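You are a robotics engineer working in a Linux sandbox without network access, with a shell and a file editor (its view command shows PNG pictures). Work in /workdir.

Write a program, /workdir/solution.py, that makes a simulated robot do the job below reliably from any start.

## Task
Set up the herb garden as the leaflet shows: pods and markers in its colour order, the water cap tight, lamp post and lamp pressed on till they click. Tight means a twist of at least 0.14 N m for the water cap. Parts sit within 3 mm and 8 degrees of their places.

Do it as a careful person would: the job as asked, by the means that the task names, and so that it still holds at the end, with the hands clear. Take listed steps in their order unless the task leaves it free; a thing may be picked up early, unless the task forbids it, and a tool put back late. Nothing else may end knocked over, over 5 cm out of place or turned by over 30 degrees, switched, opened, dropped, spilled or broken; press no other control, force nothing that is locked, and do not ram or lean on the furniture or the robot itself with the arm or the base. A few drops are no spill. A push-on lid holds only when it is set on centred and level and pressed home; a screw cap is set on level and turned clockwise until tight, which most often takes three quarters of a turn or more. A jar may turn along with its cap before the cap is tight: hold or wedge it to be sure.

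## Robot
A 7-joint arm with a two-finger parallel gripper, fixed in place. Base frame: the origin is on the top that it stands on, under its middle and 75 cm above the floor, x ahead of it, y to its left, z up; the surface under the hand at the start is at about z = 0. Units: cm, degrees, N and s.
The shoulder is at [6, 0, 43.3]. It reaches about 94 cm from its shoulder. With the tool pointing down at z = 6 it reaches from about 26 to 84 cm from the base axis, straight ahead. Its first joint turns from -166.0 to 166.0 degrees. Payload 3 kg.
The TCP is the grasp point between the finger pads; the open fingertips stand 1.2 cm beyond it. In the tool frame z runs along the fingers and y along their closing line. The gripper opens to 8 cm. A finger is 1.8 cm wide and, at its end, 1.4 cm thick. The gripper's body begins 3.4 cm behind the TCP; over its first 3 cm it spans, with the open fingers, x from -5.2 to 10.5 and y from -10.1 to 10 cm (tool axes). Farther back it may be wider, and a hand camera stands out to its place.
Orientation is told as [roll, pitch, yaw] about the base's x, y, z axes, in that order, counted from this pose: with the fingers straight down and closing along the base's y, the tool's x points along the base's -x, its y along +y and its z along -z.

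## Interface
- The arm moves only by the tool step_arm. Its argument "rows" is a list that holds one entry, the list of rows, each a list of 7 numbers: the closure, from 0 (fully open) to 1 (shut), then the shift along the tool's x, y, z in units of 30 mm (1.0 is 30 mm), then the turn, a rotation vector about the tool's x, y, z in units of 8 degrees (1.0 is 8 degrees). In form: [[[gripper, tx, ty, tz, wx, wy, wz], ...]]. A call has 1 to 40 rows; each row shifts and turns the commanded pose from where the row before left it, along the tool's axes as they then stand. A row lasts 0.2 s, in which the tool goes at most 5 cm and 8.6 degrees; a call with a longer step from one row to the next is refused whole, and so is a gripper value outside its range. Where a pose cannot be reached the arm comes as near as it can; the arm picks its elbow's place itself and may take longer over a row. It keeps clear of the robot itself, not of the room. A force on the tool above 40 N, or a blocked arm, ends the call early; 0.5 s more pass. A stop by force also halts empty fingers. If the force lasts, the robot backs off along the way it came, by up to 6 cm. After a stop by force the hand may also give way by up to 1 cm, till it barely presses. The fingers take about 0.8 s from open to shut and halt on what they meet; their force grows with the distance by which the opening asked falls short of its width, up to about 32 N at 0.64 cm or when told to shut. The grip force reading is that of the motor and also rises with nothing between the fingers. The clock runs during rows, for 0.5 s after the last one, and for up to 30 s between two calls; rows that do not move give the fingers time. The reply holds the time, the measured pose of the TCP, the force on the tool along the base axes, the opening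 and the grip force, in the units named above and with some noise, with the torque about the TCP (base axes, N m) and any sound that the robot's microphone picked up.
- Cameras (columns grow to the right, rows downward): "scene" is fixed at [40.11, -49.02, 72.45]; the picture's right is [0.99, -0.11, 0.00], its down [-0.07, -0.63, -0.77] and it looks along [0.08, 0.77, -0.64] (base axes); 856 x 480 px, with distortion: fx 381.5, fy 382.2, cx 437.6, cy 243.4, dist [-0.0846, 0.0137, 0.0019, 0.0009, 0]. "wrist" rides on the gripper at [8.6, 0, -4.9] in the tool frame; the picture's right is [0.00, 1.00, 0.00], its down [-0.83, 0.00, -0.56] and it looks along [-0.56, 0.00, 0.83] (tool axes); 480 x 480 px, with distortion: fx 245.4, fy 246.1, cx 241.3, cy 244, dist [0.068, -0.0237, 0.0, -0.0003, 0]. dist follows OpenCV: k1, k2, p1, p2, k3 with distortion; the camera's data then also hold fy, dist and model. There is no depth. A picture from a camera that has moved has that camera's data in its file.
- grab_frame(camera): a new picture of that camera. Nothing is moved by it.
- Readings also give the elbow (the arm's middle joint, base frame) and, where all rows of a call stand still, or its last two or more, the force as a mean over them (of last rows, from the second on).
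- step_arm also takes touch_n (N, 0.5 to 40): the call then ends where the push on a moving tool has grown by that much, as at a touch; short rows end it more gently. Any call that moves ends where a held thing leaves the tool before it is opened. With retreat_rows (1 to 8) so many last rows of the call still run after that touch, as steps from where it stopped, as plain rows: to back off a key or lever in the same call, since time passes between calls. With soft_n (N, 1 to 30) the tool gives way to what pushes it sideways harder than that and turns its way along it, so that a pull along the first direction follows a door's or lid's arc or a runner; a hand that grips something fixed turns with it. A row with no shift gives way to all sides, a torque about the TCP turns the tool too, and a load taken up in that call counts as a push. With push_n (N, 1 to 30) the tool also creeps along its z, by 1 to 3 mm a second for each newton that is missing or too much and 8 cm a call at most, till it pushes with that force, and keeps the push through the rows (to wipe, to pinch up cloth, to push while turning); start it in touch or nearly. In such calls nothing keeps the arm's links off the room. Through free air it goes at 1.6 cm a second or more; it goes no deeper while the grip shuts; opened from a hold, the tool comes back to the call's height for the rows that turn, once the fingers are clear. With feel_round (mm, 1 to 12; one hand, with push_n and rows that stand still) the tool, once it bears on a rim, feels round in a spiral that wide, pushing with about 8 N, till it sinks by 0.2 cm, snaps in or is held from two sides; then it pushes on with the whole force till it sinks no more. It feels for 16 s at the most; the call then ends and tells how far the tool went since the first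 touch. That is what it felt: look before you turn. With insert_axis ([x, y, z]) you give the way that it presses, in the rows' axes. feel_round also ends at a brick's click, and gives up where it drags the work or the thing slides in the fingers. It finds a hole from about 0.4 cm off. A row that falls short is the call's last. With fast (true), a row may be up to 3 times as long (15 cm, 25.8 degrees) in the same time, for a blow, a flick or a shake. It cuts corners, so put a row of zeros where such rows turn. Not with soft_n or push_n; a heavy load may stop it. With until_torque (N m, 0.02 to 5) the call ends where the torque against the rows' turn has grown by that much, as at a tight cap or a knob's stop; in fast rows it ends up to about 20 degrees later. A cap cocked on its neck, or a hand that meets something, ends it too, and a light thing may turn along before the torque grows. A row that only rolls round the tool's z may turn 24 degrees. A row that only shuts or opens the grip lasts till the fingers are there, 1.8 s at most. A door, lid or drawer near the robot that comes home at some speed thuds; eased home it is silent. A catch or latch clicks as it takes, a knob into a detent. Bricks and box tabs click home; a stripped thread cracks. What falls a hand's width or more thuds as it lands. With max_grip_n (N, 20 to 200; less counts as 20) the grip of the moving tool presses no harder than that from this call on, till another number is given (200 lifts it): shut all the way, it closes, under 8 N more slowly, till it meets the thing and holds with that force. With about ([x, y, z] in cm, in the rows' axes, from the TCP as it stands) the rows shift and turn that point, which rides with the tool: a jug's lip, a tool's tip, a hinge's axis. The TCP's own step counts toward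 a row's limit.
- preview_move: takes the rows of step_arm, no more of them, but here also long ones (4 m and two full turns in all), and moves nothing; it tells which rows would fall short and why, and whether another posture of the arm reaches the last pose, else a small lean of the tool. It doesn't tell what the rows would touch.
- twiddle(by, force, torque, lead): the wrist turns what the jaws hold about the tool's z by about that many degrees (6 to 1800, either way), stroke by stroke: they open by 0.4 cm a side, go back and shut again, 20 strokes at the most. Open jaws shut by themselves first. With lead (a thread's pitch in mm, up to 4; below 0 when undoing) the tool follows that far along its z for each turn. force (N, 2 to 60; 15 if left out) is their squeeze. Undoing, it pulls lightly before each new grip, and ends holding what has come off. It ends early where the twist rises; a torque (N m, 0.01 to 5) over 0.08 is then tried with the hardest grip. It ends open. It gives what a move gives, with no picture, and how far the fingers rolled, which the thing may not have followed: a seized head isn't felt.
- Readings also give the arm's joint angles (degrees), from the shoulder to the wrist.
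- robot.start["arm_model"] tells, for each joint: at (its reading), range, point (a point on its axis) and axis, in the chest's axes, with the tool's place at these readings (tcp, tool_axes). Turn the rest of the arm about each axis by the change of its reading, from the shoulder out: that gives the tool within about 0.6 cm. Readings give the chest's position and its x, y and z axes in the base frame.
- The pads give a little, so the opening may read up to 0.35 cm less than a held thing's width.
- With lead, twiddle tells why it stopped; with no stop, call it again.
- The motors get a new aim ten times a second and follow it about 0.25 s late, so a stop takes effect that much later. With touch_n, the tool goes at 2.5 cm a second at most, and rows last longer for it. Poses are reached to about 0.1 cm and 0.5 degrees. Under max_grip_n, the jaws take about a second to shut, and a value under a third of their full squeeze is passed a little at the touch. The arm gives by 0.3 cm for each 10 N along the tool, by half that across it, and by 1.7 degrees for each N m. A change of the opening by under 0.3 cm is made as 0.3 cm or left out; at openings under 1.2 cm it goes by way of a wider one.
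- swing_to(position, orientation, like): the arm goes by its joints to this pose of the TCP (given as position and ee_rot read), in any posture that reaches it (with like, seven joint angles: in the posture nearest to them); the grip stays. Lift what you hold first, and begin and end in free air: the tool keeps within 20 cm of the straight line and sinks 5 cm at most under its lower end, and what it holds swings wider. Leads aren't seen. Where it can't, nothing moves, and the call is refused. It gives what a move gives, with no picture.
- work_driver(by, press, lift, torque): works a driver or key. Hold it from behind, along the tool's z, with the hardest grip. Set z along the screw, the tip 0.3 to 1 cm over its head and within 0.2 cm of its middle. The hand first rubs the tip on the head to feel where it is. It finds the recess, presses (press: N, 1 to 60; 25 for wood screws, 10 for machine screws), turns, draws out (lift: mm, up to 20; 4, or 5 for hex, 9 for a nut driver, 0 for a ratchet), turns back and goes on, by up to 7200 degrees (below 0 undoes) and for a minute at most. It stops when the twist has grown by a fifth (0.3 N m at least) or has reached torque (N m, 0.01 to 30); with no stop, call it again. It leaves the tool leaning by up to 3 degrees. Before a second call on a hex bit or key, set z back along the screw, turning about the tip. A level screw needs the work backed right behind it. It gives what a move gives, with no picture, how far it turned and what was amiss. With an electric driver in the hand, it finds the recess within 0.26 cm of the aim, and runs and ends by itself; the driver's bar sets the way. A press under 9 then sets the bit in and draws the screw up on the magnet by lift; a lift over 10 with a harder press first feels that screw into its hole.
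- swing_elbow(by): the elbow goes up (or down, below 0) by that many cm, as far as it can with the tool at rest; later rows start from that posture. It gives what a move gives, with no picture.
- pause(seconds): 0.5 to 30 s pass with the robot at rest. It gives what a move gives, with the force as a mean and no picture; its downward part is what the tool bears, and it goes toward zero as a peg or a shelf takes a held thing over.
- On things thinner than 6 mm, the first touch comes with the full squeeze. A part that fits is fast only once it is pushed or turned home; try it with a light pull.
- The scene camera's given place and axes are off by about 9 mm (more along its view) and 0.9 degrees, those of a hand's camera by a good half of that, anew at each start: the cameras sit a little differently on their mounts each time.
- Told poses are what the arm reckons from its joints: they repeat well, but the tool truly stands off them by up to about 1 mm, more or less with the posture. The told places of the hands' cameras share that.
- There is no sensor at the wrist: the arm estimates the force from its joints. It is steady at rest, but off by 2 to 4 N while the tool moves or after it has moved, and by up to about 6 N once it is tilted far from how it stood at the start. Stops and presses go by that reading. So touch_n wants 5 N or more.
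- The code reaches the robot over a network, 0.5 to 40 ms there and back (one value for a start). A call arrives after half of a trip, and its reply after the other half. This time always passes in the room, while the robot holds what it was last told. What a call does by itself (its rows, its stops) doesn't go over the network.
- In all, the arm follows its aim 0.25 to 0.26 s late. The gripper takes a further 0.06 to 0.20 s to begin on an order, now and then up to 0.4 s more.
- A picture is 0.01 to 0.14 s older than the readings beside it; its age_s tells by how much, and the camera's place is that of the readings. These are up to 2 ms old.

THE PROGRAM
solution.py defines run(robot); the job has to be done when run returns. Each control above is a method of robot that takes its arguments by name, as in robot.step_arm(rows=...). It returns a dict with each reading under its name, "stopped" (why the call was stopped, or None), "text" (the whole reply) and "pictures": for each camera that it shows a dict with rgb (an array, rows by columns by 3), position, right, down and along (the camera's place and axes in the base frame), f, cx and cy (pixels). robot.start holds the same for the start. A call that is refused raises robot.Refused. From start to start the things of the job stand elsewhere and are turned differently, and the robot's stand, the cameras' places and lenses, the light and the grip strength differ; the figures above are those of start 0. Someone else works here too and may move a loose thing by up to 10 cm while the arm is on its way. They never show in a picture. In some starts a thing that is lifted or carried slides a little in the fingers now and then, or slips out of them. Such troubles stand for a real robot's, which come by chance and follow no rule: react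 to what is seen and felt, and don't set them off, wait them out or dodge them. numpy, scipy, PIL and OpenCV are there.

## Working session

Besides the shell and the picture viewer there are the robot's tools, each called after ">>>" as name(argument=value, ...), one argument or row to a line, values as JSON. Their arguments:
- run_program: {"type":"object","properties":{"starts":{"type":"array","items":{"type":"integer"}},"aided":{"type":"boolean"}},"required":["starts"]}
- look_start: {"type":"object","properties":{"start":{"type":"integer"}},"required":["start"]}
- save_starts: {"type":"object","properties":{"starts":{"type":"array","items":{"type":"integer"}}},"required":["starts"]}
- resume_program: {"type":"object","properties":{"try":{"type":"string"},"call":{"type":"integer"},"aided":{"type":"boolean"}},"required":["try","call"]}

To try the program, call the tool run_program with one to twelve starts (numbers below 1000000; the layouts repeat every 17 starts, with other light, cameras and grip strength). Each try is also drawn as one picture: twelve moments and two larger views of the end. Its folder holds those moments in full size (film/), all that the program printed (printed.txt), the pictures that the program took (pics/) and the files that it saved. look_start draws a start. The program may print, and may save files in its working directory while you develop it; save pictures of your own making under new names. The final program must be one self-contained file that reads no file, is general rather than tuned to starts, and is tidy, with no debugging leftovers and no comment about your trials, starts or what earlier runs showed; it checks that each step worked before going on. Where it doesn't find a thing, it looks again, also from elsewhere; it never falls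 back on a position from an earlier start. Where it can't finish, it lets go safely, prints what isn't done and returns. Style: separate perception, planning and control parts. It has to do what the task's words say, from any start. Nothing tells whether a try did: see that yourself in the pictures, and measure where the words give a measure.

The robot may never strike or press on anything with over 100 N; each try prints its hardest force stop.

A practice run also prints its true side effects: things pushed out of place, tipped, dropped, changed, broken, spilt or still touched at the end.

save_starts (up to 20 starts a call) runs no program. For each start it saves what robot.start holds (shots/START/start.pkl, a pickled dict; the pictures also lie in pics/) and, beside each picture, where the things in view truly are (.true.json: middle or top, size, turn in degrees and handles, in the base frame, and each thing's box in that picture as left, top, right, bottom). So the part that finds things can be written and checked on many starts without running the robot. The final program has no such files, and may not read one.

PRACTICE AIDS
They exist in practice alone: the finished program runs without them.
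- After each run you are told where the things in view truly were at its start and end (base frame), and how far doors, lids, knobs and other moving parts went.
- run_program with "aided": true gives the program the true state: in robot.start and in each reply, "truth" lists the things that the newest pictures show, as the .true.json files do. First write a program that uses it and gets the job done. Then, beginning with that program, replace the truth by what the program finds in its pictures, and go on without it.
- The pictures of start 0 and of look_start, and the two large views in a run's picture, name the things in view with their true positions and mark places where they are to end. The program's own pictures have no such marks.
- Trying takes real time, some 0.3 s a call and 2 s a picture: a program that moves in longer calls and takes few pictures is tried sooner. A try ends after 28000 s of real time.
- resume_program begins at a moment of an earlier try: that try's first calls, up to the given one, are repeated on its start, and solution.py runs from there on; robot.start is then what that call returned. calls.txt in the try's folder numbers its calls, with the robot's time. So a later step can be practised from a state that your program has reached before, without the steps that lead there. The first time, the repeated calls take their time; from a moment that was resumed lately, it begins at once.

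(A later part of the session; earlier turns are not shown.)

View /workdir/tmp/sc0.png

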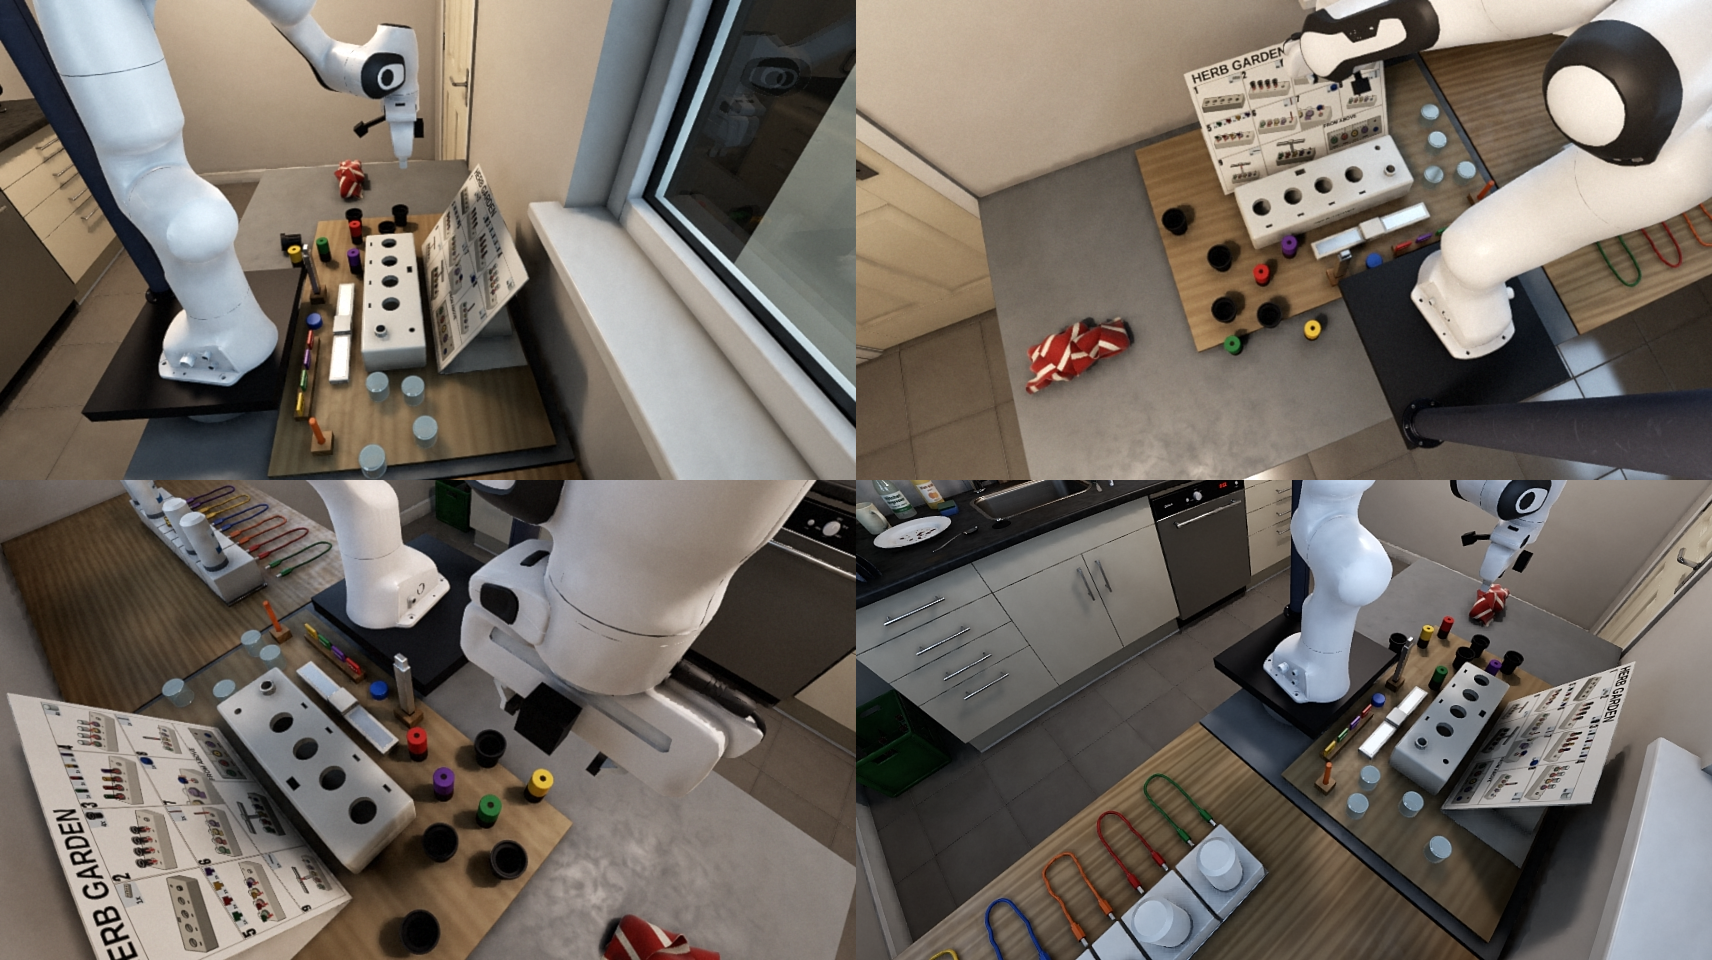

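View /workdir/tmp/wr0.png

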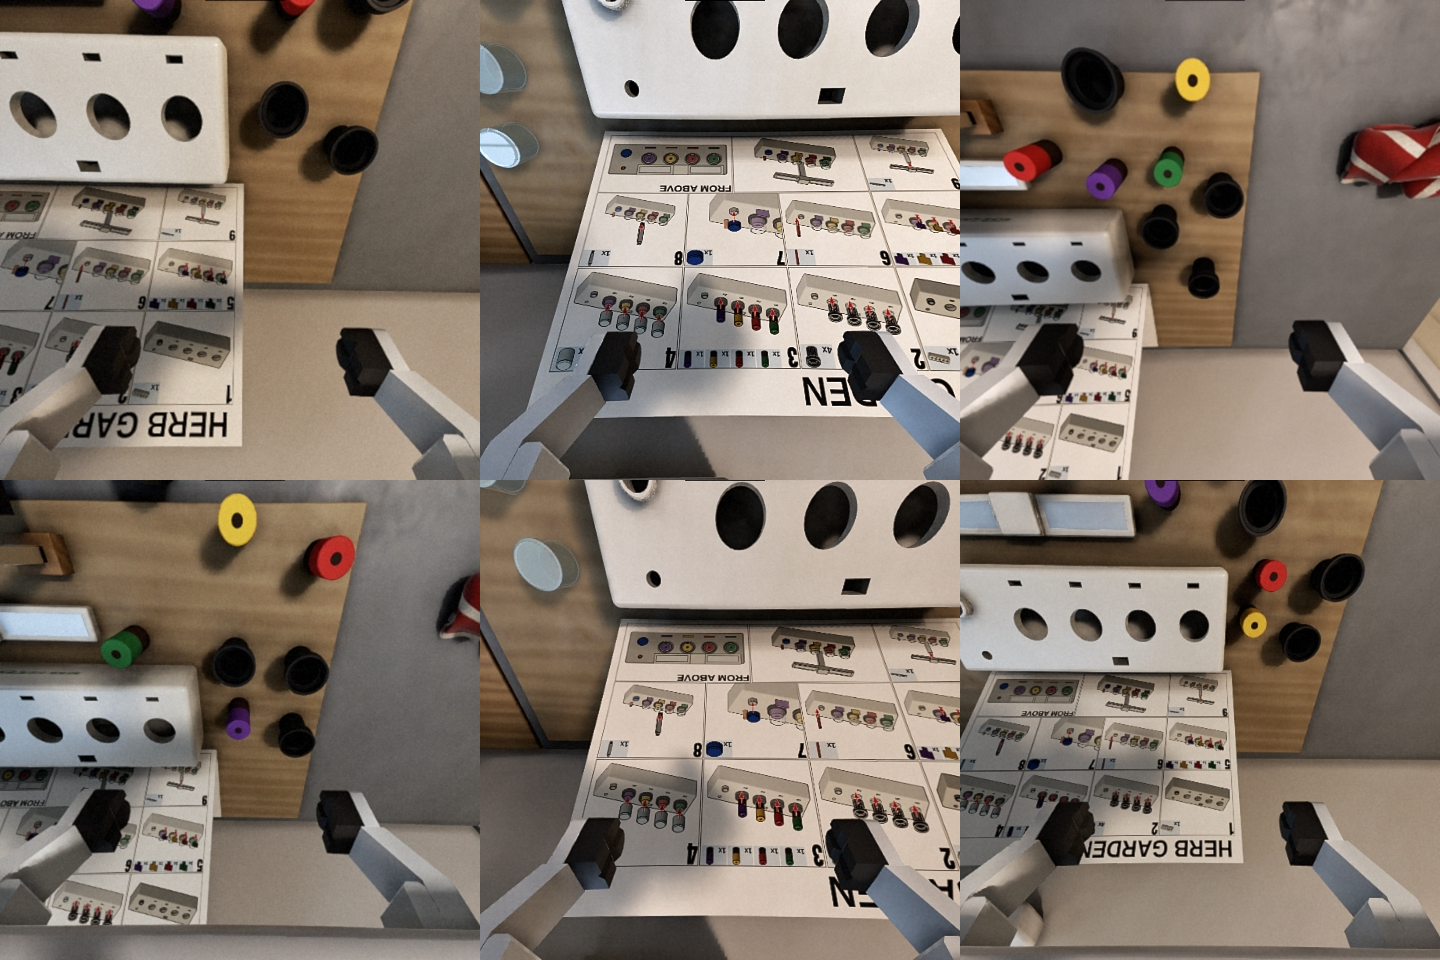

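View /workdir/tmp/sc4.png

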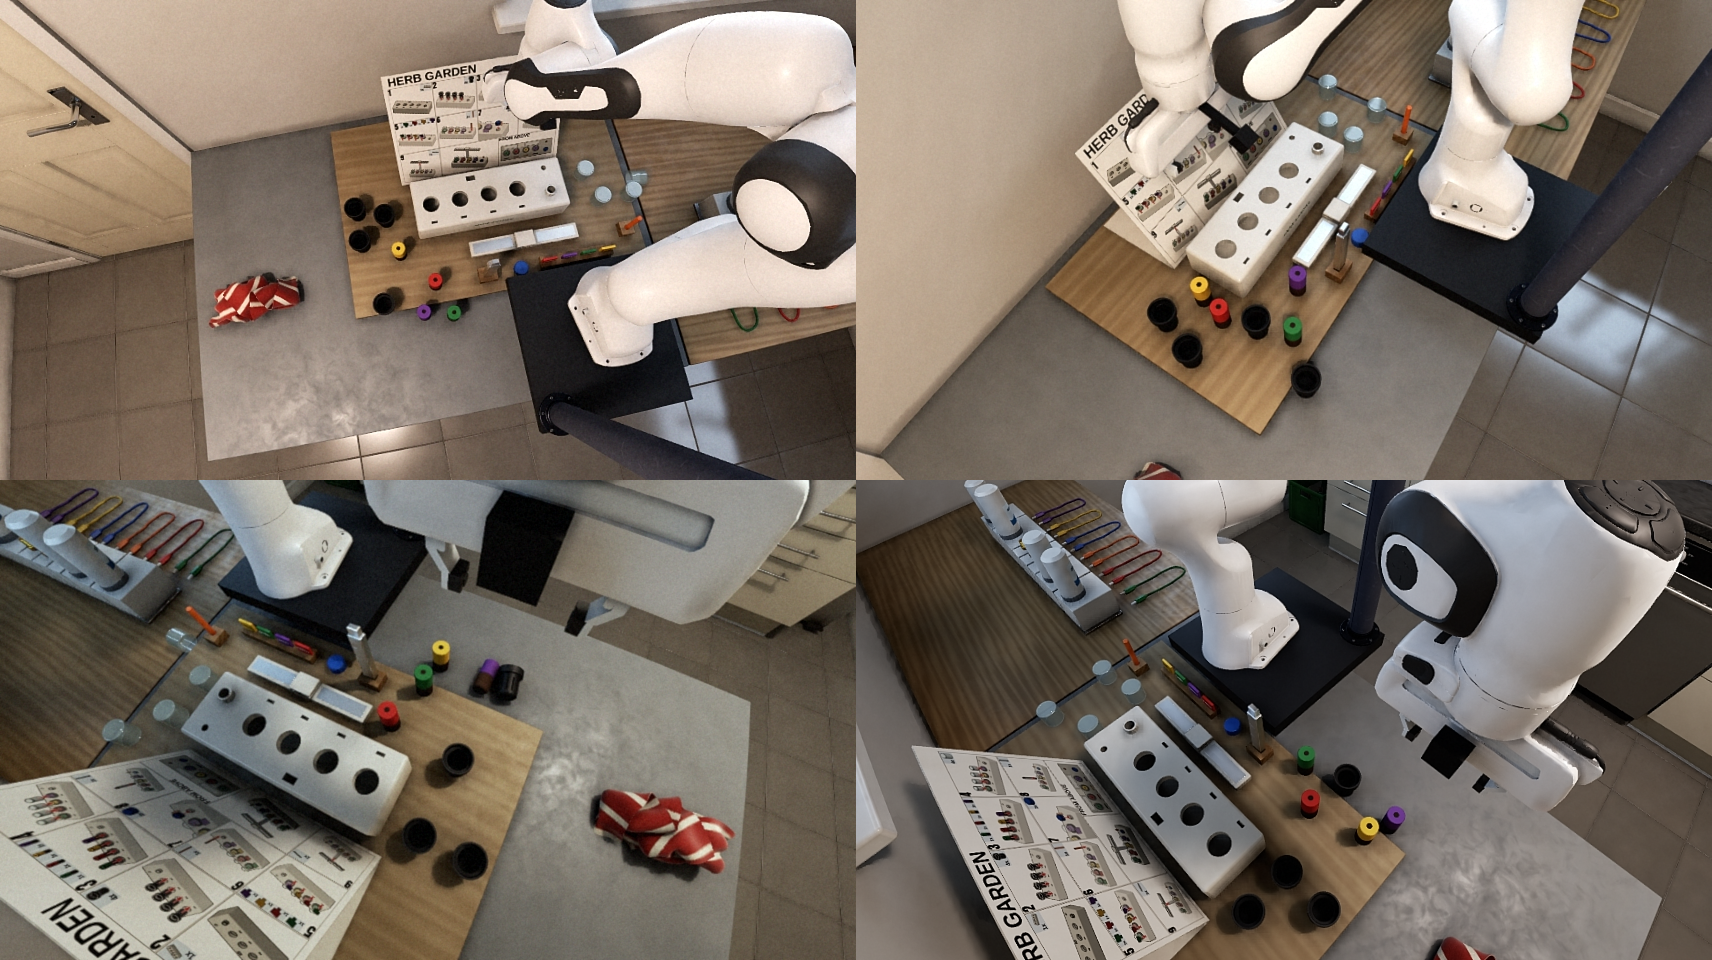

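```bash
cd /workdir; python3 -c "
import json,pickle
for i in range(17):
    d=pickle.load(open(f'shots/{i}/start.pkl','rb'))
    print('---',i,d['position'],d['ee_rot'],d['joint angles'],d['chest position'],d['arm_model']['point'][0], 'scene',d['pictures']['scene']['position'], d['pictures']['wrist']['f'], d['pictures']['wrist']['dist'])
    t=json.load(open(f'shots/{i}/pics/000_scene.true.json'))['things']
    names=sorted(set(x['name'] for x in t))
    for n in names:
        print('  ',n,[ (x['centre'],x['tilt']) if n!='herb marker' else (x['centre'],x['yaw']) for x in t if x['name']==n], set(tuple(x['size']) for x in t if x['name']==n))
"
```

```text
--- 0 [40.9, 36.41, 31.48] [0.0, 0.0, 0.0] [45.5, 2.0, 0.7, 134.9, 0.0, 43.1, 46.3] [0.0, 0.0, 43.31] [6.0, 0.0, 0.0] scene [ 40.11 -49.02  72.45] 245.4 [ 0.068  -0.0237  0.     -0.0003  0.    ]
   herb marker [([18.0, -5.8, 3.4], -90.0), ([18.0, 4.2, 3.4], -90.0), ([18.0, -10.8, 3.4], -90.0), ([18.0, -0.8, 3.4], -90.0)] {(3.6, 0.6, 4.0)}
   net pot [([25.4, 48.7, 4.1], 0), ([6.6, 42.5, 2.4], 82), ([39.5, 49.2, 4.1], 0), ([35.4, 40.8, 4.1], 0)] {(5.2, 5.2, 5.8)}
   pod dome [([32.6, -8.0, 3.4], 0), ([31.7, -22.2, 3.4], 0), ([39.5, -9.6, 3.4], 0), ([41.1, -18.0, 3.4], 0)] {(4.4, 4.4, 4.4)}
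   seed pod [([17.6, 34.5, 4.6], 0), ([26.2, 41.3, 4.6], 0), ([10.1, 33.0, 3.4], 0), ([26.5, 28.6, 4.6], 0)] {(3.3, 3.3, 6.8)}
--- 1 [47.47, 9.95, 31.22] [0.0, 0.0, 0.1] [10.6, -9.9, 3.0, 149.5, 0.8, 40.4, 12.9] [-0.01, -0.02, 43.3] [6.0, 0.0, 0.0] scene [ -6.03  39.05 107.5 ] 245.4 [ 0.068  -0.0237  0.     -0.0003  0.    ]
   float gauge [([22.5, -17.8, 6.2], 0)] {(1.2, 1.2, 10.0)}
   herb marker [([18.0, -5.8, 3.4], -90.0), ([18.0, 4.2, 3.4], -90.0), ([18.0, -0.8, 3.4], -90.0)] {(3.6, 0.6, 4.0)}
   net pot [([29.5, 42.5, 4.1], 0), ([14.0, 36.9, 4.1], 0), ([41.3, 49.2, 4.1], 0), ([18.4, 45.2, 4.1], 0)] {(5.2, 5.2, 5.8)}
   pod dome [([31.0, -9.6, 3.4], 0), ([29.3, -17.3, 3.4], 0), ([38.9, -14.6, 3.4], 0), ([46.5, -16.5, 3.4], 0)] {(4.4, 4.4, 4.4)}
   seed pod [([11.2, 45.9, 3.4], 0), ([22.8, 35.4, 4.6], 0), ([8.2, 29.7, 3.4], 0), ([26.6, 27.7, 4.6], 0)] {(3.3, 3.3, 6.8)}
--- 2 [21.45, 46.02, 31.28] [0.0, 0.0, 0.0] [71.3, -0.6, 0.1, 138.6, 0.0, 42.0, 71.4] [-0.0, -0.01, 43.31] [6.0, 0.0, 0.0] scene [39.29 49.29 55.69] 245.4 [ 0.068  -0.0237  0.     -0.0003  0.    ]
   herb marker [([18.0, -5.8, 3.4], -90.0), ([18.0, 4.2, 3.4], -90.0), ([18.0, -10.8, 3.4], -90.0), ([18.0, -0.8, 3.4], -90.0)] {(3.6, 0.6, 4.0)}
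   net pot [([13.9, 36.0, 4.1], 0), ([31.0, 41.0, 4.1], 0), ([26.2, 49.6, 4.1], 0), ([41.1, 47.1, 4.1], 0)] {(5.2, 5.2, 5.8)}
   pod dome [([28.0, -11.1, 3.4], 0), ([28.6, -18.4, 3.4], 0), ([39.5, -9.6, 3.4], 0), ([46.9, -18.1, 3.4], 0)] {(4.4, 4.4, 4.4)}
   seed pod [([22.4, 42.9, 4.6], 0), ([21.7, 26.7, 4.6], 0), ([13.7, 46.0, 4.6], 0), ([23.9, 34.9, 4.6], 0)] {(3.3, 3.3, 6.8)}
--- 3 [25.47, 40.44, 29.33] [0.0, 0.0, 0.0] [62.4, -3.9, 2.0, 146.2, 0.2, 37.7, 64.2] [0.01, 0.01, 43.31] [6.0, 0.0, 0.0] scene [ 39.48 -49.44  72.24] 245.4 [ 0.068  -0.0237  0.     -0.0003  0.    ]
   herb marker [([18.0, -5.8, 3.4], -90.0), ([18.0, 4.2, 3.4], -90.0), ([18.0, -10.8, 3.4], -90.0), ([18.0, -0.8, 3.4], -90.0)] {(3.6, 0.6, 4.0)}
   net pot [([9.7, 33.0, 2.9], 0), ([29.0, 49.0, 4.1], 0), ([39.5, 49.2, 4.1], 0), ([27.9, 40.2, 4.1], 0)] {(5.2, 5.2, 5.8)}
   pod dome [([29.1, -10.5, 3.4], 0), ([31.0, -17.8, 3.4], 0), ([39.5, -9.6, 3.4], 0), ([48.7, -14.4, 3.4], 0)] {(4.4, 4.4, 4.4)}
   seed pod [([26.2, 27.3, 4.6], 0), ([17.5, 49.5, 4.6], 0), ([14.9, 40.7, 4.6], 0), ([36.4, 40.7, 4.6], 0)] {(3.3, 3.3, 6.8)}
--- 4 [46.88, 12.53, 30.57] [-0.1, -0.1, 0.0] [14.4, -8.9, 2.7, 149.7, 0.5, 39.2, 16.6] [-0.01, -0.0, 43.3] [6.0, 0.0, 0.0] scene [  1.15  39.25 108.55] 245.4 [ 0.068  -0.0237  0.     -0.0003  0.    ]
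   herb marker [([18.0, -0.8, 3.4], -90.0), ([18.0, 9.2, 3.4], -90.0), ([18.0, -5.8, 3.4], -90.0), ([18.0, 4.2, 3.4], -90.0)] {(3.6, 0.6, 4.0)}
   net pot [([31.0, 54.2, 4.1], 0), ([14.6, 50.7, 4.1], 0), ([39.5, 54.2, 4.1], 0), ([36.4, 47.2, 4.1], 0)] {(5.2, 5.2, 5.8)}
   pod dome [([31.7, -8.4, 3.4], 0), ([31.6, -16.8, 3.4], 0), ([39.6, -6.0, 3.4], 0), ([35.4, -20.2, 2.2], 90)] {(4.4, 4.4, 4.4)}
   seed pod [([9.6, 34.9, 3.4], 0), ([17.7, 37.8, 4.6], 0), ([26.8, 45.1, 4.6], 0), ([11.1, 41.8, 3.4], 0)] {(3.3, 3.3, 6.8)}
--- 5 [36.76, 35.96, 38.46] [0.0, 0.0, 0.1] [46.4, -9.5, 2.9, 136.7, 0.6, 52.7, 48.9] [0.0, 0.0, 43.28] [6.0, 0.0, 0.0] scene [-3.27 71.41 98.09] 245.4 [ 0.068  -0.0237  0.     -0.0003  0.    ]
   herb marker [([18.0, -0.8, 3.4], -90.0), ([18.0, 9.2, 3.4], -90.0), ([18.0, -5.8, 3.4], -90.0), ([18.0, 4.2, 3.4], -90.0)] {(3.6, 0.6, 4.0)}
   net pot [([31.0, 54.2, 4.1], 0), ([10.9, 47.3, 2.9], 0), ([39.1, 51.2, 4.1], 0), ([24.0, 43.2, 4.1], 0)] {(5.2, 5.2, 5.8)}
   pod dome [([31.0, -4.6, 3.4], 0), ([30.8, -15.3, 3.4], 0), ([38.0, -5.4, 3.4], 0), ([44.2, -15.7, 3.4], 0)] {(4.4, 4.4, 4.4)}
   seed pod [([17.5, 41.2, 4.6], 0), ([30.5, 45.3, 4.6], 0), ([36.1, 43.7, 4.6], 0), ([22.2, 32.2, 4.6], 0)] {(3.3, 3.3, 6.8)}
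--- 6 [22.57, 47.06, 38.46] [0.0, 0.0, 0.0] [67.2, -5.1, 3.4, 131.9, 0.4, 53.3, 70.3] [-0.01, -0.02, 43.31] [6.0, 0.0, 0.0] scene [39.58 49.81 56.07] 245.4 [ 0.068  -0.0237  0.     -0.0003  0.    ]
   herb marker [([18.0, -0.8, 3.4], -90.0), ([18.0, 9.2, 3.4], -90.0), ([18.0, -5.8, 3.4], -90.0), ([18.0, 4.2, 3.4], -90.0)] {(3.6, 0.6, 4.0)}
   net pot [([7.1, 49.2, 2.3], 83), ([26.3, 46.5, 4.1], 0), ([39.5, 54.2, 4.1], 0), ([39.5, 46.0, 4.1], 0)] {(5.2, 5.2, 5.8)}
   pod dome [([32.1, -6.1, 3.4], 0), ([48.7, -14.5, 3.4], 0), ([41.1, -7.6, 3.4], 0), ([26.6, -20.2, 2.2], 90)] {(4.4, 4.4, 4.4)}
   seed pod [([14.9, 34.7, 4.6], 0), ([24.0, 32.4, 4.6], 0), ([8.0, 35.0, 3.4], 0), ([7.2, 44.6, 1.6], 90)] {(3.3, 3.3, 6.8)}
--- 7 [13.79, 49.26, 35.2] [0.0, 0.0, 0.1] [77.8, -2.5, 3.2, 134.1, 0.2, 48.4, 80.9] [-0.01, 0.01, 43.3] [6.0, 0.0, 0.0] scene [39.51 49.52 72.14] 245.4 [ 0.068  -0.0237  0.     -0.0003  0.    ]
   herb marker [([18.0, -5.8, 3.4], -90.0), ([18.0, 4.2, 3.4], -90.0), ([18.0, -10.8, 3.4], -90.0), ([18.0, -0.8, 3.4], -90.0)] {(3.6, 0.6, 4.0)}
   net pot [([31.0, 49.2, 4.1], 0), ([31.0, 41.0, 4.1], 0), ([10.7, 36.9, 2.9], 0), ([39.5, 41.0, 4.1], 0)] {(5.2, 5.2, 5.8)}
   pod dome [([27.6, -11.2, 3.4], 0), ([29.4, -21.1, 3.4], 0), ([39.5, -9.6, 3.4], 0), ([44.3, -19.8, 3.4], 0)] {(4.4, 4.4, 4.4)}
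   seed pod [([13.5, 28.8, 4.6], 0), ([19.4, 35.4, 4.6], 0), ([16.1, 46.0, 4.6], 0), ([10.8, 48.1, 3.4], 0)] {(3.3, 3.3, 6.8)}
--- 8 [31.86, 34.12, 29.34] [0.0, -0.1, 0.1] [50.4, -7.1, 2.4, 150.0, 0.4, 37.1, 52.4] [0.01, 0.01, 43.3] [6.0, 0.0, 0.0] scene [ 39.26 -49.42  72.35] 245.4 [ 0.068  -0.0237  0.     -0.0003  0.    ]
   herb marker [([18.0, -0.8, 3.4], -90.0), ([18.0, 9.2, 3.4], -90.0), ([18.0, -5.8, 3.4], -90.0), ([18.0, 4.2, 3.4], -90.0)] {(3.6, 0.6, 4.0)}
   net pot [([31.0, 54.2, 4.1], 0), ([24.6, 46.9, 4.1], 0), ([39.5, 54.2, 4.1], 0), ([39.5, 46.0, 4.1], 0)] {(5.2, 5.2, 5.8)}
   pod dome [([31.0, -4.6, 3.4], 0), ([31.8, -14.5, 3.4], 0), ([39.5, -4.6, 3.4], 0), ([40.7, -13.0, 3.4], 0)] {(4.4, 4.4, 4.4)}
   seed pod [([17.6, 35.4, 4.6], 0), ([13.1, 50.0, 4.6], 0), ([9.5, 41.8, 3.4], 0), ([24.5, 36.8, 4.6], 0)] {(3.3, 3.3, 6.8)}
--- 9 [30.05, 38.14, 33.3] [0.1, 0.0, 0.1] [55.3, -8.4, 2.5, 144.2, 0.6, 44.1, 57.2] [-0.01, -0.0, 43.29] [6.0, 0.0, 0.0] scene [ 39.56 -49.23  72.34] 245.4 [ 0.068  -0.0237  0.     -0.0003  0.    ]
   herb marker [([18.0, -5.8, 3.4], -90.0), ([18.0, 4.2, 3.4], -90.0), ([18.0, -10.8, 3.4], -90.0), ([18.0, -0.8, 3.4], -90.0)] {(3.6, 0.6, 4.0)}
   net pot [([9.9, 39.3, 2.4], 82), ([29.7, 48.0, 4.1], 0), ([37.3, 49.1, 4.1], 0), ([31.6, 39.9, 4.1], 0)] {(5.2, 5.2, 5.8)}
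   pod dome [([26.5, -10.4, 3.4], 0), ([28.8, -17.8, 3.4], 0), ([39.9, -7.2, 3.4], 0), ([44.2, -20.0, 3.4], 0)] {(4.4, 4.4, 4.4)}
   seed pod [([9.3, 30.1, 3.4], 0), ([18.3, 32.7, 4.6], 0), ([25.6, 28.8, 4.6], 0), ([15.3, 42.2, 4.6], 0)] {(3.3, 3.3, 6.8)}
--- 10 [50.63, 23.9, 34.22] [0.0, 0.0, 0.1] [27.8, -0.4, 0.3, 133.2, 0.0, 47.2, 28.1] [-0.02, 0.01, 43.3] [6.0, 0.0, 0.0] scene [22.44 49.73 72.1 ] 245.4 [ 0.068  -0.0237  0.     -0.0003  0.    ]
   herb marker [([18.0, -5.8, 3.4], -90.0), ([18.0, 4.2, 3.4], -90.0), ([18.0, -10.8, 3.4], -90.0), ([18.0, -0.8, 3.4], -90.0)] {(3.6, 0.6, 4.0)}
   net pot [([22.3, 48.7, 4.1], 0), ([6.2, 42.1, 2.3], 81), ([39.5, 49.2, 4.1], 0), ([39.5, 41.0, 4.1], 0)] {(5.2, 5.2, 5.8)}
   pod dome [([25.0, -13.3, 3.4], 0), ([36.4, -17.3, 3.4], 0), ([39.5, -9.6, 3.4], 0), ([44.6, -18.8, 3.4], 0)] {(4.4, 4.4, 4.4)}
   seed pod [([10.4, 31.6, 3.4], 0), ([32.2, 43.0, 4.6], 0), ([25.8, 33.3, 4.6], 0), ([23.3, 41.1, 4.6], 0)] {(3.3, 3.3, 6.8)}
--- 11 [29.18, 33.87, 36.35] [0.0, 0.0, 0.0] [53.9, -18.5, 1.7, 149.3, 0.7, 49.2, 55.0] [-0.01, -0.02, 43.3] [6.0, 0.0, 0.0] scene [39.56 64.24 56.33] 245.4 [ 0.068  -0.0237  0.     -0.0003  0.    ]
   herb marker [([18.0, -5.8, 3.4], -90.0), ([18.0, 4.2, 3.4], -90.0), ([18.0, -10.8, 3.4], -90.0), ([18.0, -0.8, 3.4], -90.0)] {(3.6, 0.6, 4.0)}
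   net pot [([7.0, 49.3, 2.4], 82), ([27.6, 40.6, 4.1], 0), ([39.5, 49.2, 4.1], 0), ([39.5, 41.0, 4.1], 0)] {(5.2, 5.2, 5.8)}
   pod dome [([31.8, -9.5, 3.4], 0), ([39.0, -25.2, 2.2], 90), ([38.7, -13.1, 3.4], 0), ([45.6, -20.3, 3.4], 0)] {(4.4, 4.4, 4.4)}
   seed pod [([9.5, 28.1, 3.4], 0), ([9.3, 37.7, 3.4], 0), ([18.9, 39.8, 4.6], 0), ([18.3, 33.4, 4.6], 0)] {(3.3, 3.3, 6.8)}
--- 12 [36.98, 30.31, 35.99] [0.1, 0.0, -0.1] [42.5, -14.1, 1.8, 145.7, 0.7, 48.4, 43.9] [-0.0, -0.01, 43.29] [6.0, 0.0, 0.0] scene [ 40.57 -64.1   72.55] 245.4 [ 0.068  -0.0237  0.     -0.0003  0.    ]
   herb marker [([18.0, -0.8, 3.4], -90.0), ([18.0, 9.2, 3.4], -90.0), ([18.0, -5.8, 3.4], -90.0), ([18.0, 4.2, 3.4], -90.0)] {(3.6, 0.6, 4.0)}
   net pot [([22.4, 53.4, 4.1], 0), ([29.9, 49.9, 4.1], 0), ([39.5, 54.2, 4.1], 0), ([39.5, 46.0, 4.1], 0)] {(5.2, 5.2, 5.8)}
   pod dome [([29.8, -5.8, 3.4], 0), ([40.0, -11.4, 3.4], 0), ([39.5, -4.6, 3.4], 0), ([47.1, -13.2, 3.4], 0)] {(4.4, 4.4, 4.4)}
   seed pod [([19.5, 40.4, 4.6], 0), ([15.3, 52.5, 4.6], 0), ([15.5, 34.7, 4.6], 0), ([9.2, 44.5, 3.4], 0)] {(3.3, 3.3, 6.8)}
--- 13 [0.4, 48.25, 38.84] [0.1, 0.0, 0.1] [27.8, -19.4, 66.1, 133.4, 21.3, 56.6, 80.5] [0.01, 0.01, 43.29] [6.0, 0.0, 0.0] scene [-3.61 72.99 95.58] 245.4 [ 0.068  -0.0237  0.     -0.0003  0.    ]
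   float gauge [([22.5, -12.8, 6.2], 0)] {(1.2, 1.2, 10.0)}
   lamp bar [([24.5, 13.7, 2.6], 0)] {(28.0, 4.0, 2.7)}
   lamp post [([17.5, 24.7, 9.6], 0)] {(2.5, 1.5, 16.8)}
   net pot [([31.0, 54.2, 4.1], 0), ([11.0, 48.8, 2.9], 0), ([39.5, 54.2, 4.1], 0), ([39.5, 46.0, 4.1], 0)] {(5.2, 5.2, 5.8)}
   pod dome [([31.0, -4.6, 3.4], 0), ([36.9, -12.9, 3.4], 0), ([37.9, -4.6, 3.4], 0), ([47.9, -11.9, 3.4], 0)] {(4.4, 4.4, 4.4)}
   seed pod [([30.6, 47.2, 4.6], 0), ([7.1, 36.1, 1.6], 90), ([21.5, 47.9, 4.6], 0), ([23.3, 38.2, 4.6], 0)] {(3.3, 3.3, 6.8)}
   water cap [([17.5, 16.2, 2.2], 0)] {(3.6, 3.6, 1.9)}
--- 14 [19.45, 40.6, 38.78] [0.0, 0.0, 0.1] [70.0, -17.6, 1.6, 144.5, 0.6, 53.2, 71.1] [-0.02, 0.01, 43.31] [6.0, 0.0, 0.0] scene [39.45 49.88 72.12] 245.4 [ 0.068  -0.0237  0.     -0.0003  0.    ]
   herb marker [([18.0, -5.8, 3.4], -90.0), ([18.0, 4.2, 3.4], -90.0), ([18.0, -10.8, 3.4], -90.0), ([18.0, -0.8, 3.4], -90.0)] {(3.6, 0.6, 4.0)}
   net pot [([7.0, 40.5, 2.4], 82), ([30.8, 44.4, 4.1], 0), ([41.3, 48.3, 4.1], 0), ([39.5, 41.0, 4.1], 0)] {(5.2, 5.2, 5.8)}
   pod dome [([30.7, -7.5, 3.4], 0), ([29.2, -19.9, 3.4], 0), ([37.9, -14.6, 3.4], 0), ([42.6, -25.0, 2.2], 90)] {(4.4, 4.4, 4.4)}
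   seed pod [([9.6, 28.2, 3.4], 0), ([21.5, 36.1, 4.6], 0), ([13.9, 48.9, 4.6], 0), ([13.9, 34.5, 4.6], 0)] {(3.3, 3.3, 6.8)}
--- 15 [26.15, 46.44, 38.14] [0.1, -0.1, -0.1] [63.5, -3.7, 3.1, 130.7, 0.2, 52.9, 66.5] [0.02, -0.01, 43.3] [6.0, 0.0, 0.0] scene [39.42 64.32 56.35] 245.4 [ 0.068  -0.0237  0.     -0.0003  0.    ]
   herb marker [([18.0, -5.8, 3.4], -90.0), ([18.0, 4.2, 3.4], -90.0), ([18.0, -10.8, 3.4], -90.0), ([18.0, -0.8, 3.4], -90.0)] {(3.6, 0.6, 4.0)}
   net pot [([31.0, 49.2, 4.1], 0), ([6.0, 41.7, 2.4], 82), ([39.5, 49.2, 4.1], 0), ([7.7, 31.5, 2.9], 0)] {(5.2, 5.2, 5.8)}
   pod dome [([32.1, -14.1, 3.4], 0), ([35.4, -20.3, 3.4], 0), ([39.5, -9.6, 3.4], 0), ([49.0, -19.5, 3.4], 0)] {(4.4, 4.4, 4.4)}
   seed pod [([16.8, 30.9, 4.6], 0), ([28.5, 42.4, 4.6], 0), ([33.9, 40.5, 4.6], 0), ([18.0, 36.8, 4.6], 0)] {(3.3, 3.3, 6.8)}
--- 16 [4.19, 50.31, 37.29] [0.0, 0.0, 0.0] [74.8, -3.7, 17.1, 131.9, 1.4, 51.7, 91.0] [0.01, -0.0, 43.28] [6.0, 0.0, 0.0] scene [39.52 49.59 72.06] 245.4 [ 0.068  -0.0237  0.     -0.0003  0.    ]
   herb marker [([18.0, -5.8, 3.4], -90.0), ([18.0, 4.2, 3.4], -90.0), ([18.0, -10.8, 3.4], -90.0), ([18.0, -0.8, 3.4], -90.0)] {(3.6, 0.6, 4.0)}
   net pot [([31.0, 49.2, 4.1], 0), ([31.0, 41.0, 4.1], 0), ([39.5, 49.2, 4.1], 0), ([39.5, 41.0, 4.1], 0)] {(5.2, 5.2, 5.8)}
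   pod dome [([28.0, -10.3, 3.4], 0), ([31.0, -17.8, 3.4], 0), ([39.5, -9.6, 3.4], 0), ([39.5, -17.8, 3.4], 0)] {(4.4, 4.4, 4.4)}
   seed pod [([24.4, 46.7, 4.6], 0), ([19.8, 36.2, 4.6], 0), ([15.6, 47.9, 4.6], 0), ([9.1, 40.6, 3.4], 0)] {(3.3, 3.3, 6.8)}
```

```bash
cd /workdir; cat > solution.py <<'EOF'
import numpy as np, time, pickle
from scipy.spatial.transform import Rotation as Rot
R0=np.diag([-1.,1,-1])
def rot_of(e): return Rot.from_euler('xyz',e,degrees=True).as_matrix()@R0
def eul_of(R): return Rot.from_matrix(R@R0).as_euler('xyz',degrees=True)
def rows_to(p0,Ra,p1,Rb,g,step=3.0,turn=7.5):
    rv=Rot.from_matrix(Ra.T@Rb).as_rotvec()
    n=int(max(1,np.ceil(np.linalg.norm(p1-p0)/step),np.ceil(np.degrees(np.linalg.norm(rv))/turn)))
    rows=[];R=Ra
    for i in range(n):
        d=R.T@(p1-p0)/n
        rows.append([g,*(d/3),*(np.degrees(rv)/n/8)])
        R=R@Rot.from_rotvec(rv/n).as_matrix()
    return [[float(x) for x in r] for r in rows]
def run(robot):
    s=robot.start
    log=[]
    def go(p,e,g=0):
        nonlocal s
        rows=rows_to(np.array(s['position']),rot_of(s['ee_rot']),np.array(p,float),rot_of(e),g)
        t=time.time()
        s=robot.step_arm(rows=[rows])
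        print('GO',p,e,len(rows),'->',s['position'],s['ee_rot'],s['joint angles'],s['stopped'],list(s['pictures']),s['time_s'],round(time.time()-t,2))
    def look():
        r=robot.grab_frame(camera='wrist')
        log.append(r)
        return r
    go([40,15,32],[0,0,0]); print(s['text']); print(s.keys())
    r=look(); print(r['text']); print(r.keys())
    r=robot.preview_move(rows=[rows_to(np.array(s['position']),rot_of(s['ee_rot']),np.array([18,0,6.]),rot_of([0,0,0]),0)]); print(r)
    go([42,18,24],[0,-15,0]); look()
    go([44,26,22],[0,-15,0]); look()
    go([44,10,22],[0,-15,0]); look()
    go([46,26,27],[0,-15,0]); look()
    go([46,10,27],[0,-15,0]); look()
    go([44,26,17],[0,-10,0]); look()
    go([44,10,17],[0,-10,0]); look()
    go([40,15,30],[0,0,0])
    go([40,15,28],[0,34,0]); look()
    go([38,0,24],[0,34,0]); look()
    go([38,-14,24],[0,34,0]); look()
    go([30,-5,24],[0,45,0]); look()
    go([30,10,24],[0,45,0]); look()
    go([30,25,26],[0,45,0]); look()
    go([30,40,26],[0,34,0]); look()
    go([15,42,26],[0,34,0]); look()
    robot.grab_frame(camera='scene')
    pickle.dump(log,open('log.pkl','wb'))
EOF
```

```text
(no output)
```

>>> run_program(
  starts=[0],
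  aided=true,
)

```text
start 0: the program ran to its end; ended at 29 s after 35 calls; force stops 0; side effects: none; picture: runs/002_start0/film.png
truly, at the start (base frame, cm): net pot middle [25.4, 48.7, 4.1], turned 117.0 degrees; seed pod middle [17.6, 34.5, 4.6], turned -75.0 degrees; pod dome middle [32.6, -8.0, 3.4], turned 73.0 degrees; herb marker middle [18.0, -5.8, 3.4], turned -90.0 degrees; net pot middle [6.6, 42.5, 2.4], turned 102.0 degrees; seed pod middle [26.2, 41.3, 4.6], turned 55.0 degrees; pod dome middle [31.7, -22.2, 3.4], turned 171.0 degrees; herb marker middle [18.0, 4.2, 3.4], turned -90.0 degrees; net pot middle [39.5, 49.2, 4.1], turned -90.0 degrees; seed pod middle [10.1, 33.0, 3.4], turned 128.0 degrees; pod dome middle [39.5, -9.6, 3.4], turned -90.0 degrees; herb marker middle [18.0, -10.8, 3.4], turned -90.0 degrees; net pot middle [35.4, 40.8, 4.1], turned -115.0 degrees; seed pod middle [26.5, 28.6, 4.6], turned 96.0 degrees; pod dome middle [41.1, -18.0, 3.4], turned -90.0 degrees; herb marker middle [18.0, -0.8, 3.4], turned -90.0 degrees
truly, at the end (base frame, cm): net pot middle [25.4, 48.7, 4.1], turned 117.0 degrees; seed pod middle [17.6, 34.5, 4.6], turned -75.0 degrees; pod dome middle [32.6, -8.0, 3.4], turned 73.0 degrees; herb marker middle [18.0, -5.8, 3.4], turned -90.0 degrees; net pot middle [6.6, 42.5, 2.4], turned 102.0 degrees; seed pod middle [26.2, 41.3, 4.6], turned 55.0 degrees; pod dome middle [31.7, -22.2, 3.4], turned 171.0 degrees; herb marker middle [18.0, 4.2, 3.4], turned -90.0 degrees; net pot middle [39.5, 49.2, 4.1], turned -90.0 degrees; seed pod middle [10.1, 33.0, 3.4], turned 128.0 degrees; pod dome middle [39.5, -9.6, 3.4], turned -90.0 degrees; herb marker middle [18.0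, -10.8, 3.4], turned -90.0 degrees; net pot middle [35.4, 40.8, 4.1], turned -115.0 degrees; seed pod middle [26.5, 28.6, 4.6], turned 96.0 degrees; pod dome middle [41.1, -18.0, 3.4], turned -90.0 degrees; herb marker middle [18.0, -0.8, 3.4], turned -90.0 degrees
26.5, 28.6, 4.6], 'size': [3.3, 3.3, 6.8], 'yaw': 96.0, 'tilt': 0, 'foot_top_z': [1.2, 8.0]}, {'name': 'pod dome', 'centre': [41.1, -18.0, 3.4], 'size': [4.4, 4.4, 4.4], 'yaw': -90.0, 'tilt': 0, 'foot_top_z': [1.2, 5.6]}, {'name': 'herb marker', 'centre': [18.0, -0.8, 3.4], 'size': [3.6, 0.6, 4.0], 'yaw': -90.0, 'tilt': 0, 'foot_top_z': [1.4, 5.4]}], 'pictures': {}}
GO [42, 18, 24] [0, -15, 0] 3 -> [42.04, 17.99, 24.1] [-0.3, -15.0, 0.0] [20.8, -3.9, 1.6, 161.9, -35.4, 10.1, 56.8] None [] 3.4 1.36
GO [44, 26, 22] [0, -15, 0] 3 -> [43.96, 25.99, 21.95] [0.1, -14.9, -0.2] [25.0, 7.7, 5.7, 150.0, -41.5, 12.5, 70.6] None [] 4.8 1.58
GO [44, 10, 22] [0, -15, 0] 6 -> [44.04, 9.98, 22.01] [0.2, -14.9, -0.1] [11.6, 0.2, -4.6, 163.1, -41.6, 2.5, 48.5] None [] 6.6 1.97
GO [46, 26, 27] [0, -15, 0] 6 -> [45.91, 26.16, 26.91] [-0.3, -15.2, 0.2] [24.0, 1.2, 8.4, 148.7, -26.6, 19.2, 56.6] None [] 8.4 1.87
GO [46, 10, 27] [0, -15, 0] 6 -> [46.09, 9.93, 26.98] [0.0, -15.3, 0.2] [16.4, -8.5, -4.8, 162.4, -18.6, 11.7, 29.1] None [] 10.2 2.04
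GO [44, 26, 17] [0, -10, 0] 7 -> [44.0, 26.05, 17.07] [-0.2, -9.7, -0.3] [28.0, 16.4, 2.6, 146.9, -35.1, 10.2, 64.9] None [] 12.2 2.71
GO [44, 10, 17] [0, -10, 0] 6 -> [43.98, 10.02, 16.92] [0.4, -10.0, 0.3] [12.2, 11.2, -5.3, 159.2, -40.6, -0.3, 47.4] None [] 13.9 2.33
GO [40, 15, 30] [0, 0, 0] 5 -> [40.01, 15.07, 30.01] [-0.3, -0.2, 0.1] [9.5, -18.3, 15.7, 159.7, 7.3, 38.2, 18.6] None [] 15.5 1.99
GO [40, 15, 28] [0, 34, 0] 5 -> [40.05, 14.96, 28.0] [-0.1, 34.4, -0.1] [7.8, 3.4, 11.0, 137.3, 10.4, 72.6, 12.9] None [] 17.0 1.65
GO [38, 0, 24] [0, 34, 0] 6 -> [37.92, -0.0, 23.91] [0.2, 34.0, 0.0] [-1.6, 1.9, 1.5, 147.0, 0.2, 65.1, -0.1] None [] 18.8 1.99
GO [38, -14, 24] [0, 34, 0] 5 -> [38.04, -13.95, 24.06] [0.3, 33.9, 0.0] [-10.8, 5.0, -7.9, 142.7, -10.4, 65.3, -11.6] None [] 20.4 1.82
GO [30, -5, 24] [0, 45, 0] 5 -> [29.96, -4.99, 23.91] [-0.4, 44.6, -0.3] [-5.2, -1.4, -2.6, 153.9, -6.0, 71.9, -3.4] None [] 22.1 1.99
GO [30, 10, 24] [0, 45, 0] 5 -> [30.03, 10.03, 24.02] [-0.3, 45.1, 0.1] [6.5, 0.4, 8.9, 151.6, 11.0, 72.5, 7.7] None [] 23.7 1.46
GO [30, 25, 26] [0, 45, 0] 6 -> [30.05, 24.96, 26.1] [0.1, 45.0, -0.1] [15.9, 5.8, 18.1, 140.7, 22.9, 74.2, 20.2] None [] 25.4 2.02
GO [30, 40, 26] [0, 34, 0] 6 -> [29.96, 40.1, 26.04] [0.0, 34.3, 0.0] [26.1, 15.0, 24.6, 127.8, 22.4, 63.1, 36.6] None [] 27.2 2.16
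GO [15, 42, 26] [0, 34, 0] 6 -> [14.97, 41.91, 25.94] [0.0, 33.7, -0.1] [33.8, 5.7, 34.1, 141.5, 35.6, 53.4, 41.6] None [] 29.0 2.1
```

```bash
cd /workdir; ls -R runs/002_start0; cat runs/002_start0/calls.txt | head -8; python3 - <<'EOF'
import re
t=open('runs/002_start0/printed.txt').read()
t=re.sub(r"'truth': \[.*?\}\]", "TRUTH", t)
print(t[:4000])
EOF
```

```text
runs/002_start0:
calls.txt
film
film.png
log.pkl
pics
printed.txt
solution.py

runs/002_start0/film:
00_0s.png
01_7s.png
02_7s.png
03_12s.png
04_12s.png
05_19s.png
06_19s.png
07_25s.png
08_25s.png
09_29s.png
10_29s.png
11_29s.png

runs/002_start0/pics:
000_scene.json
000_scene.png
000_wrist.json
000_wrist.png
002_wrist.json
002_wrist.png
005_wrist.json
005_wrist.png
007_wrist.json
007_wrist.png
010_wrist.json
010_wrist.png
012_wrist.json
012_wrist.png
014_wrist.json
014_wrist.png
017_wrist.json
017_wrist.png
019_wrist.json
019_wrist.png
022_wrist.json
022_wrist.png
025_wrist.json
025_wrist.png
027_wrist.json
027_wrist.png
029_wrist.json
029_wrist.png
031_wrist.json
031_wrist.png
034_wrist.json
034_wrist.png
036_wrist.json
036_wrist.png
038_wrist.json
038_wrist.png
039_scene.json
039_scene.png
1 2.2 s step_arm
2 2.2 s grab_frame
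3 2.2 s preview_move
4 3.4 s step_arm
5 3.4 s grab_frame
6 4.8 s step_arm
7 4.8 s grab_frame
8 6.6 s step_arm
GO [40, 15, 32] [0, 0, 0] 8 -> [39.96, 14.94, 31.92] [0.2, 0.0, 0.0] [32.9, -20.9, -9.8, 158.9, -5.0, 41.8, 27.4] None [] 2.2 2.74
time_s: 2.2
position: [39.96, 14.94, 31.92]
ee_rot: [0.2, 0.0, 0.0]
contact_force: [-1.4, 0.8, 0.0]
moment: [-0.1, -0.1, -0.04]
finger_gap: 8.0
gripper_force: 0.0
joint angles: [32.9, -20.9, -9.8, 158.9, -5.0, 41.8, 27.4]
elbow: [3.7, -3.21, 75.69]
joints allow a turn about the tool's z of: [100.0, -280.0]
chest position: [0.0, 0.0, 43.31]
chest axes: [[1.0, 0.0, 0.0], [0.0, 1.0, 0.0], [0.0, 0.0, 1.0]]
dict_keys(['stopped', 'text', 'time_s', 'position', 'ee_rot', 'contact_force', 'moment', 'finger_gap', 'gripper_force', 'joint angles', 'elbow', "joints allow a turn about the tool's z of", 'chest position', 'chest axes', 'truth', 'pictures'])
taken
dict_keys(['stopped', 'text', 'taken', 'truth', 'pictures'])
{'stopped': None, 'text': "would fall short: row 5, 6, 7, 8, 9, 10, 11, 12, 13 (row 5: the arm would meet the robot's body; short by 1.1 cm and 0.0 degrees; no clear posture reaches the last pose from here)", 'would fall short': "row 5, 6, 7, 8, 9, 10, 11, 12, 13 (row 5: the arm would meet the robot's body; short by 1.1 cm and 0.0 degrees; no clear posture reaches the last pose from here)", TRUTH, 'pictures': {}}
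GO [42, 18, 24] [0, -15, 0] 3 -> [42.04, 17.99, 24.1] [-0.3, -15.0, 0.0] [20.8, -3.9, 1.6, 161.9, -35.4, 10.1, 56.8] None [] 3.4 1.36
GO [44, 26, 22] [0, -15, 0] 3 -> [43.96, 25.99, 21.95] [0.1, -14.9, -0.2] [25.0, 7.7, 5.7, 150.0, -41.5, 12.5, 70.6] None [] 4.8 1.58
GO [44, 10, 22] [0, -15, 0] 6 -> [44.04, 9.98, 22.01] [0.2, -14.9, -0.1] [11.6, 0.2, -4.6, 163.1, -41.6, 2.5, 48.5] None [] 6.6 1.97
GO [46, 26, 27] [0, -15, 0] 6 -> [45.91, 26.16, 26.91] [-0.3, -15.2, 0.2] [24.0, 1.2, 8.4, 148.7, -26.6, 19.2, 56.6] None [] 8.4 1.87
GO [46, 10, 27] [0, -15, 0] 6 -> [46.09, 9.93, 26.98] [0.0, -15.3, 0.2] [16.4, -8.5, -4.8, 162.4, -18.6, 11.7, 29.1] None [] 10.2 2.04
GO [44, 26, 17] [0, -10, 0] 7 -> [44.0, 26.05, 17.07] [-0.2, -9.7, -0.3] [28.0, 16.4, 2.6, 146.9, -35.1, 10.2, 64.9] None [] 12.2 2.71
GO [44, 10, 17] [0, -10, 0] 6 -> [43.98, 10.02, 16.92] [0.4, -10.0, 0.3] [12.2, 11.2, -5.3, 159.2, -40.6, -0.3, 47.4] None [] 13.9 2.33
GO [40, 15, 30] [0, 0, 0] 5 -> [40.01, 15.07, 30.01] [-0.3, -0.2, 0.1] [9.5, -18.3, 15.7, 159.7, 7.3, 38.2, 18.6] None [] 15.5 1.99
GO [40, 15, 28] [0, 34, 0] 5 -> [40.05, 14.96, 28.0] [-0.1, 34.4, -0.1] [7.8, 3.4, 11.0, 137.3, 10.4, 72.6, 12.9] None [] 17.0 1.65
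GO [38, 0, 24] [0, 34, 0] 6 -> [37.92, -0.0, 23.91] [0.2, 34.0, 0.0] [-1.6, 1.9, 1.5, 147.0, 0.2, 65.1, -0.1] None [] 18.8 1.99
GO [38, -14, 24] [0, 34, 0] 5 -> [38.04, -13.95, 24.06] [0.3, 33.9, 0.0] [-10.8, 5.0, -7.9, 142.7, -10.4, 65.3, -11.6] None [] 20.4 1.82
GO [30, -5, 24] [0, 45, 0] 5 -> [29.96, -4.99, 23.91] [-0.4, 44.6, -0.3] [-5.2, -1.4, -2.6, 153.9, -6.0, 71.9, -3.4] None [] 22.1 1.99
GO [30, 10, 24] [0, 45, 0] 5 -> [30.03, 10.03, 24.02] [-0.3, 45.1, 0.1] [6.5, 0.4, 8.9, 151.6, 11.0, 72.5, 7.7] None [] 23.7 1.46
GO [30, 25, 26] [0, 45, 0] 6 -> [30.05, 24.96, 26.1] [0.1, 45.0, -0.1] [15.9, 5.8, 18.1, 140.7, 22.9, 74.2, 20.2] None [] 25.4 2.02
GO [30, 40, 26] [0, 34, 0] 6 -> [29.96, 40.1, 26.04] [0.0, 34.3, 0.0] [26.1, 15.0, 24.6, 127.8, 22.4, 63.1, 36.6] None [] 27.2 2.16
GO [15, 42, 26] [0, 34, 0] 6 -> [14.97, 41.91, 25.94] [0.0, 33.7, -0.1] [33.8, 5.7, 34.1, 141.5, 35.6, 53.4, 41.6] None [] 29.0 2.1
```

```bash
cd /workdir; cat > mont.py <<'EOF'
import sys,cv2,numpy as np,glob,os
def mont(files,out,cols=3,scale=1.0,rot=False,gamma=1.0,label=True):
    ims=[]
    for f in files:
        im=cv2.imread(f) if isinstance(f,str) else f
        if rot: im=im[::-1,::-1].copy()
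        if gamma!=1: im=(255*(im/255.)**gamma).astype(np.uint8)
        if scale!=1: im=cv2.resize(im,None,fx=scale,fy=scale,interpolation=cv2.INTER_CUBIC if scale>1 else cv2.INTER_AREA)
        if label and isinstance(f,str): cv2.putText(im,os.path.basename(f)[:-4],(4,14),0,0.5,(0,255,255),1)
        ims.append(im)
    h=max(i.shape[0] for i in ims); w=max(i.shape[1] for i in ims)
    ims=[cv2.copyMakeBorder(i,0,h-i.shape[0],0,w-i.shape[1],0) for i in ims]
    while len(ims)%cols: ims.append(np.zeros_like(ims[0]))
    cv2.imwrite(out,np.vstack([np.hstack(ims[i:i+cols]) for i in range(0,len(ims),cols)]))
if __name__=='__main__':
    import argparse
    a=argparse.ArgumentParser(); a.add_argument('dir'); a.add_argument('ids',nargs='+'); a.add_argument('-c',type=int,default=3); a.add_argument('-s',type=float,default=1); a.add_argument('-r',action='store_true'); a.add_argument('-g',type=float,default=1); a.add_argument('-o',default='tmp/m.png')
    a=a.parse_args()
    fs=[glob.glob(f'{a.dir}/pics/{int(i):03d}_*.png')[-1] for i in a.ids]
    mont(fs,a.o,a.c,a.s,a.r,a.g)
EOF
python3 mont.py runs/002_start0 14 17 -c 2 -s 2 -r -g 0.8 -o tmp/a.png; python3 mont.py runs/002_start0 7 10 -c 2 -s 2 -r -g 0.8 -o tmp/b.png
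```

```text
(no output)
```

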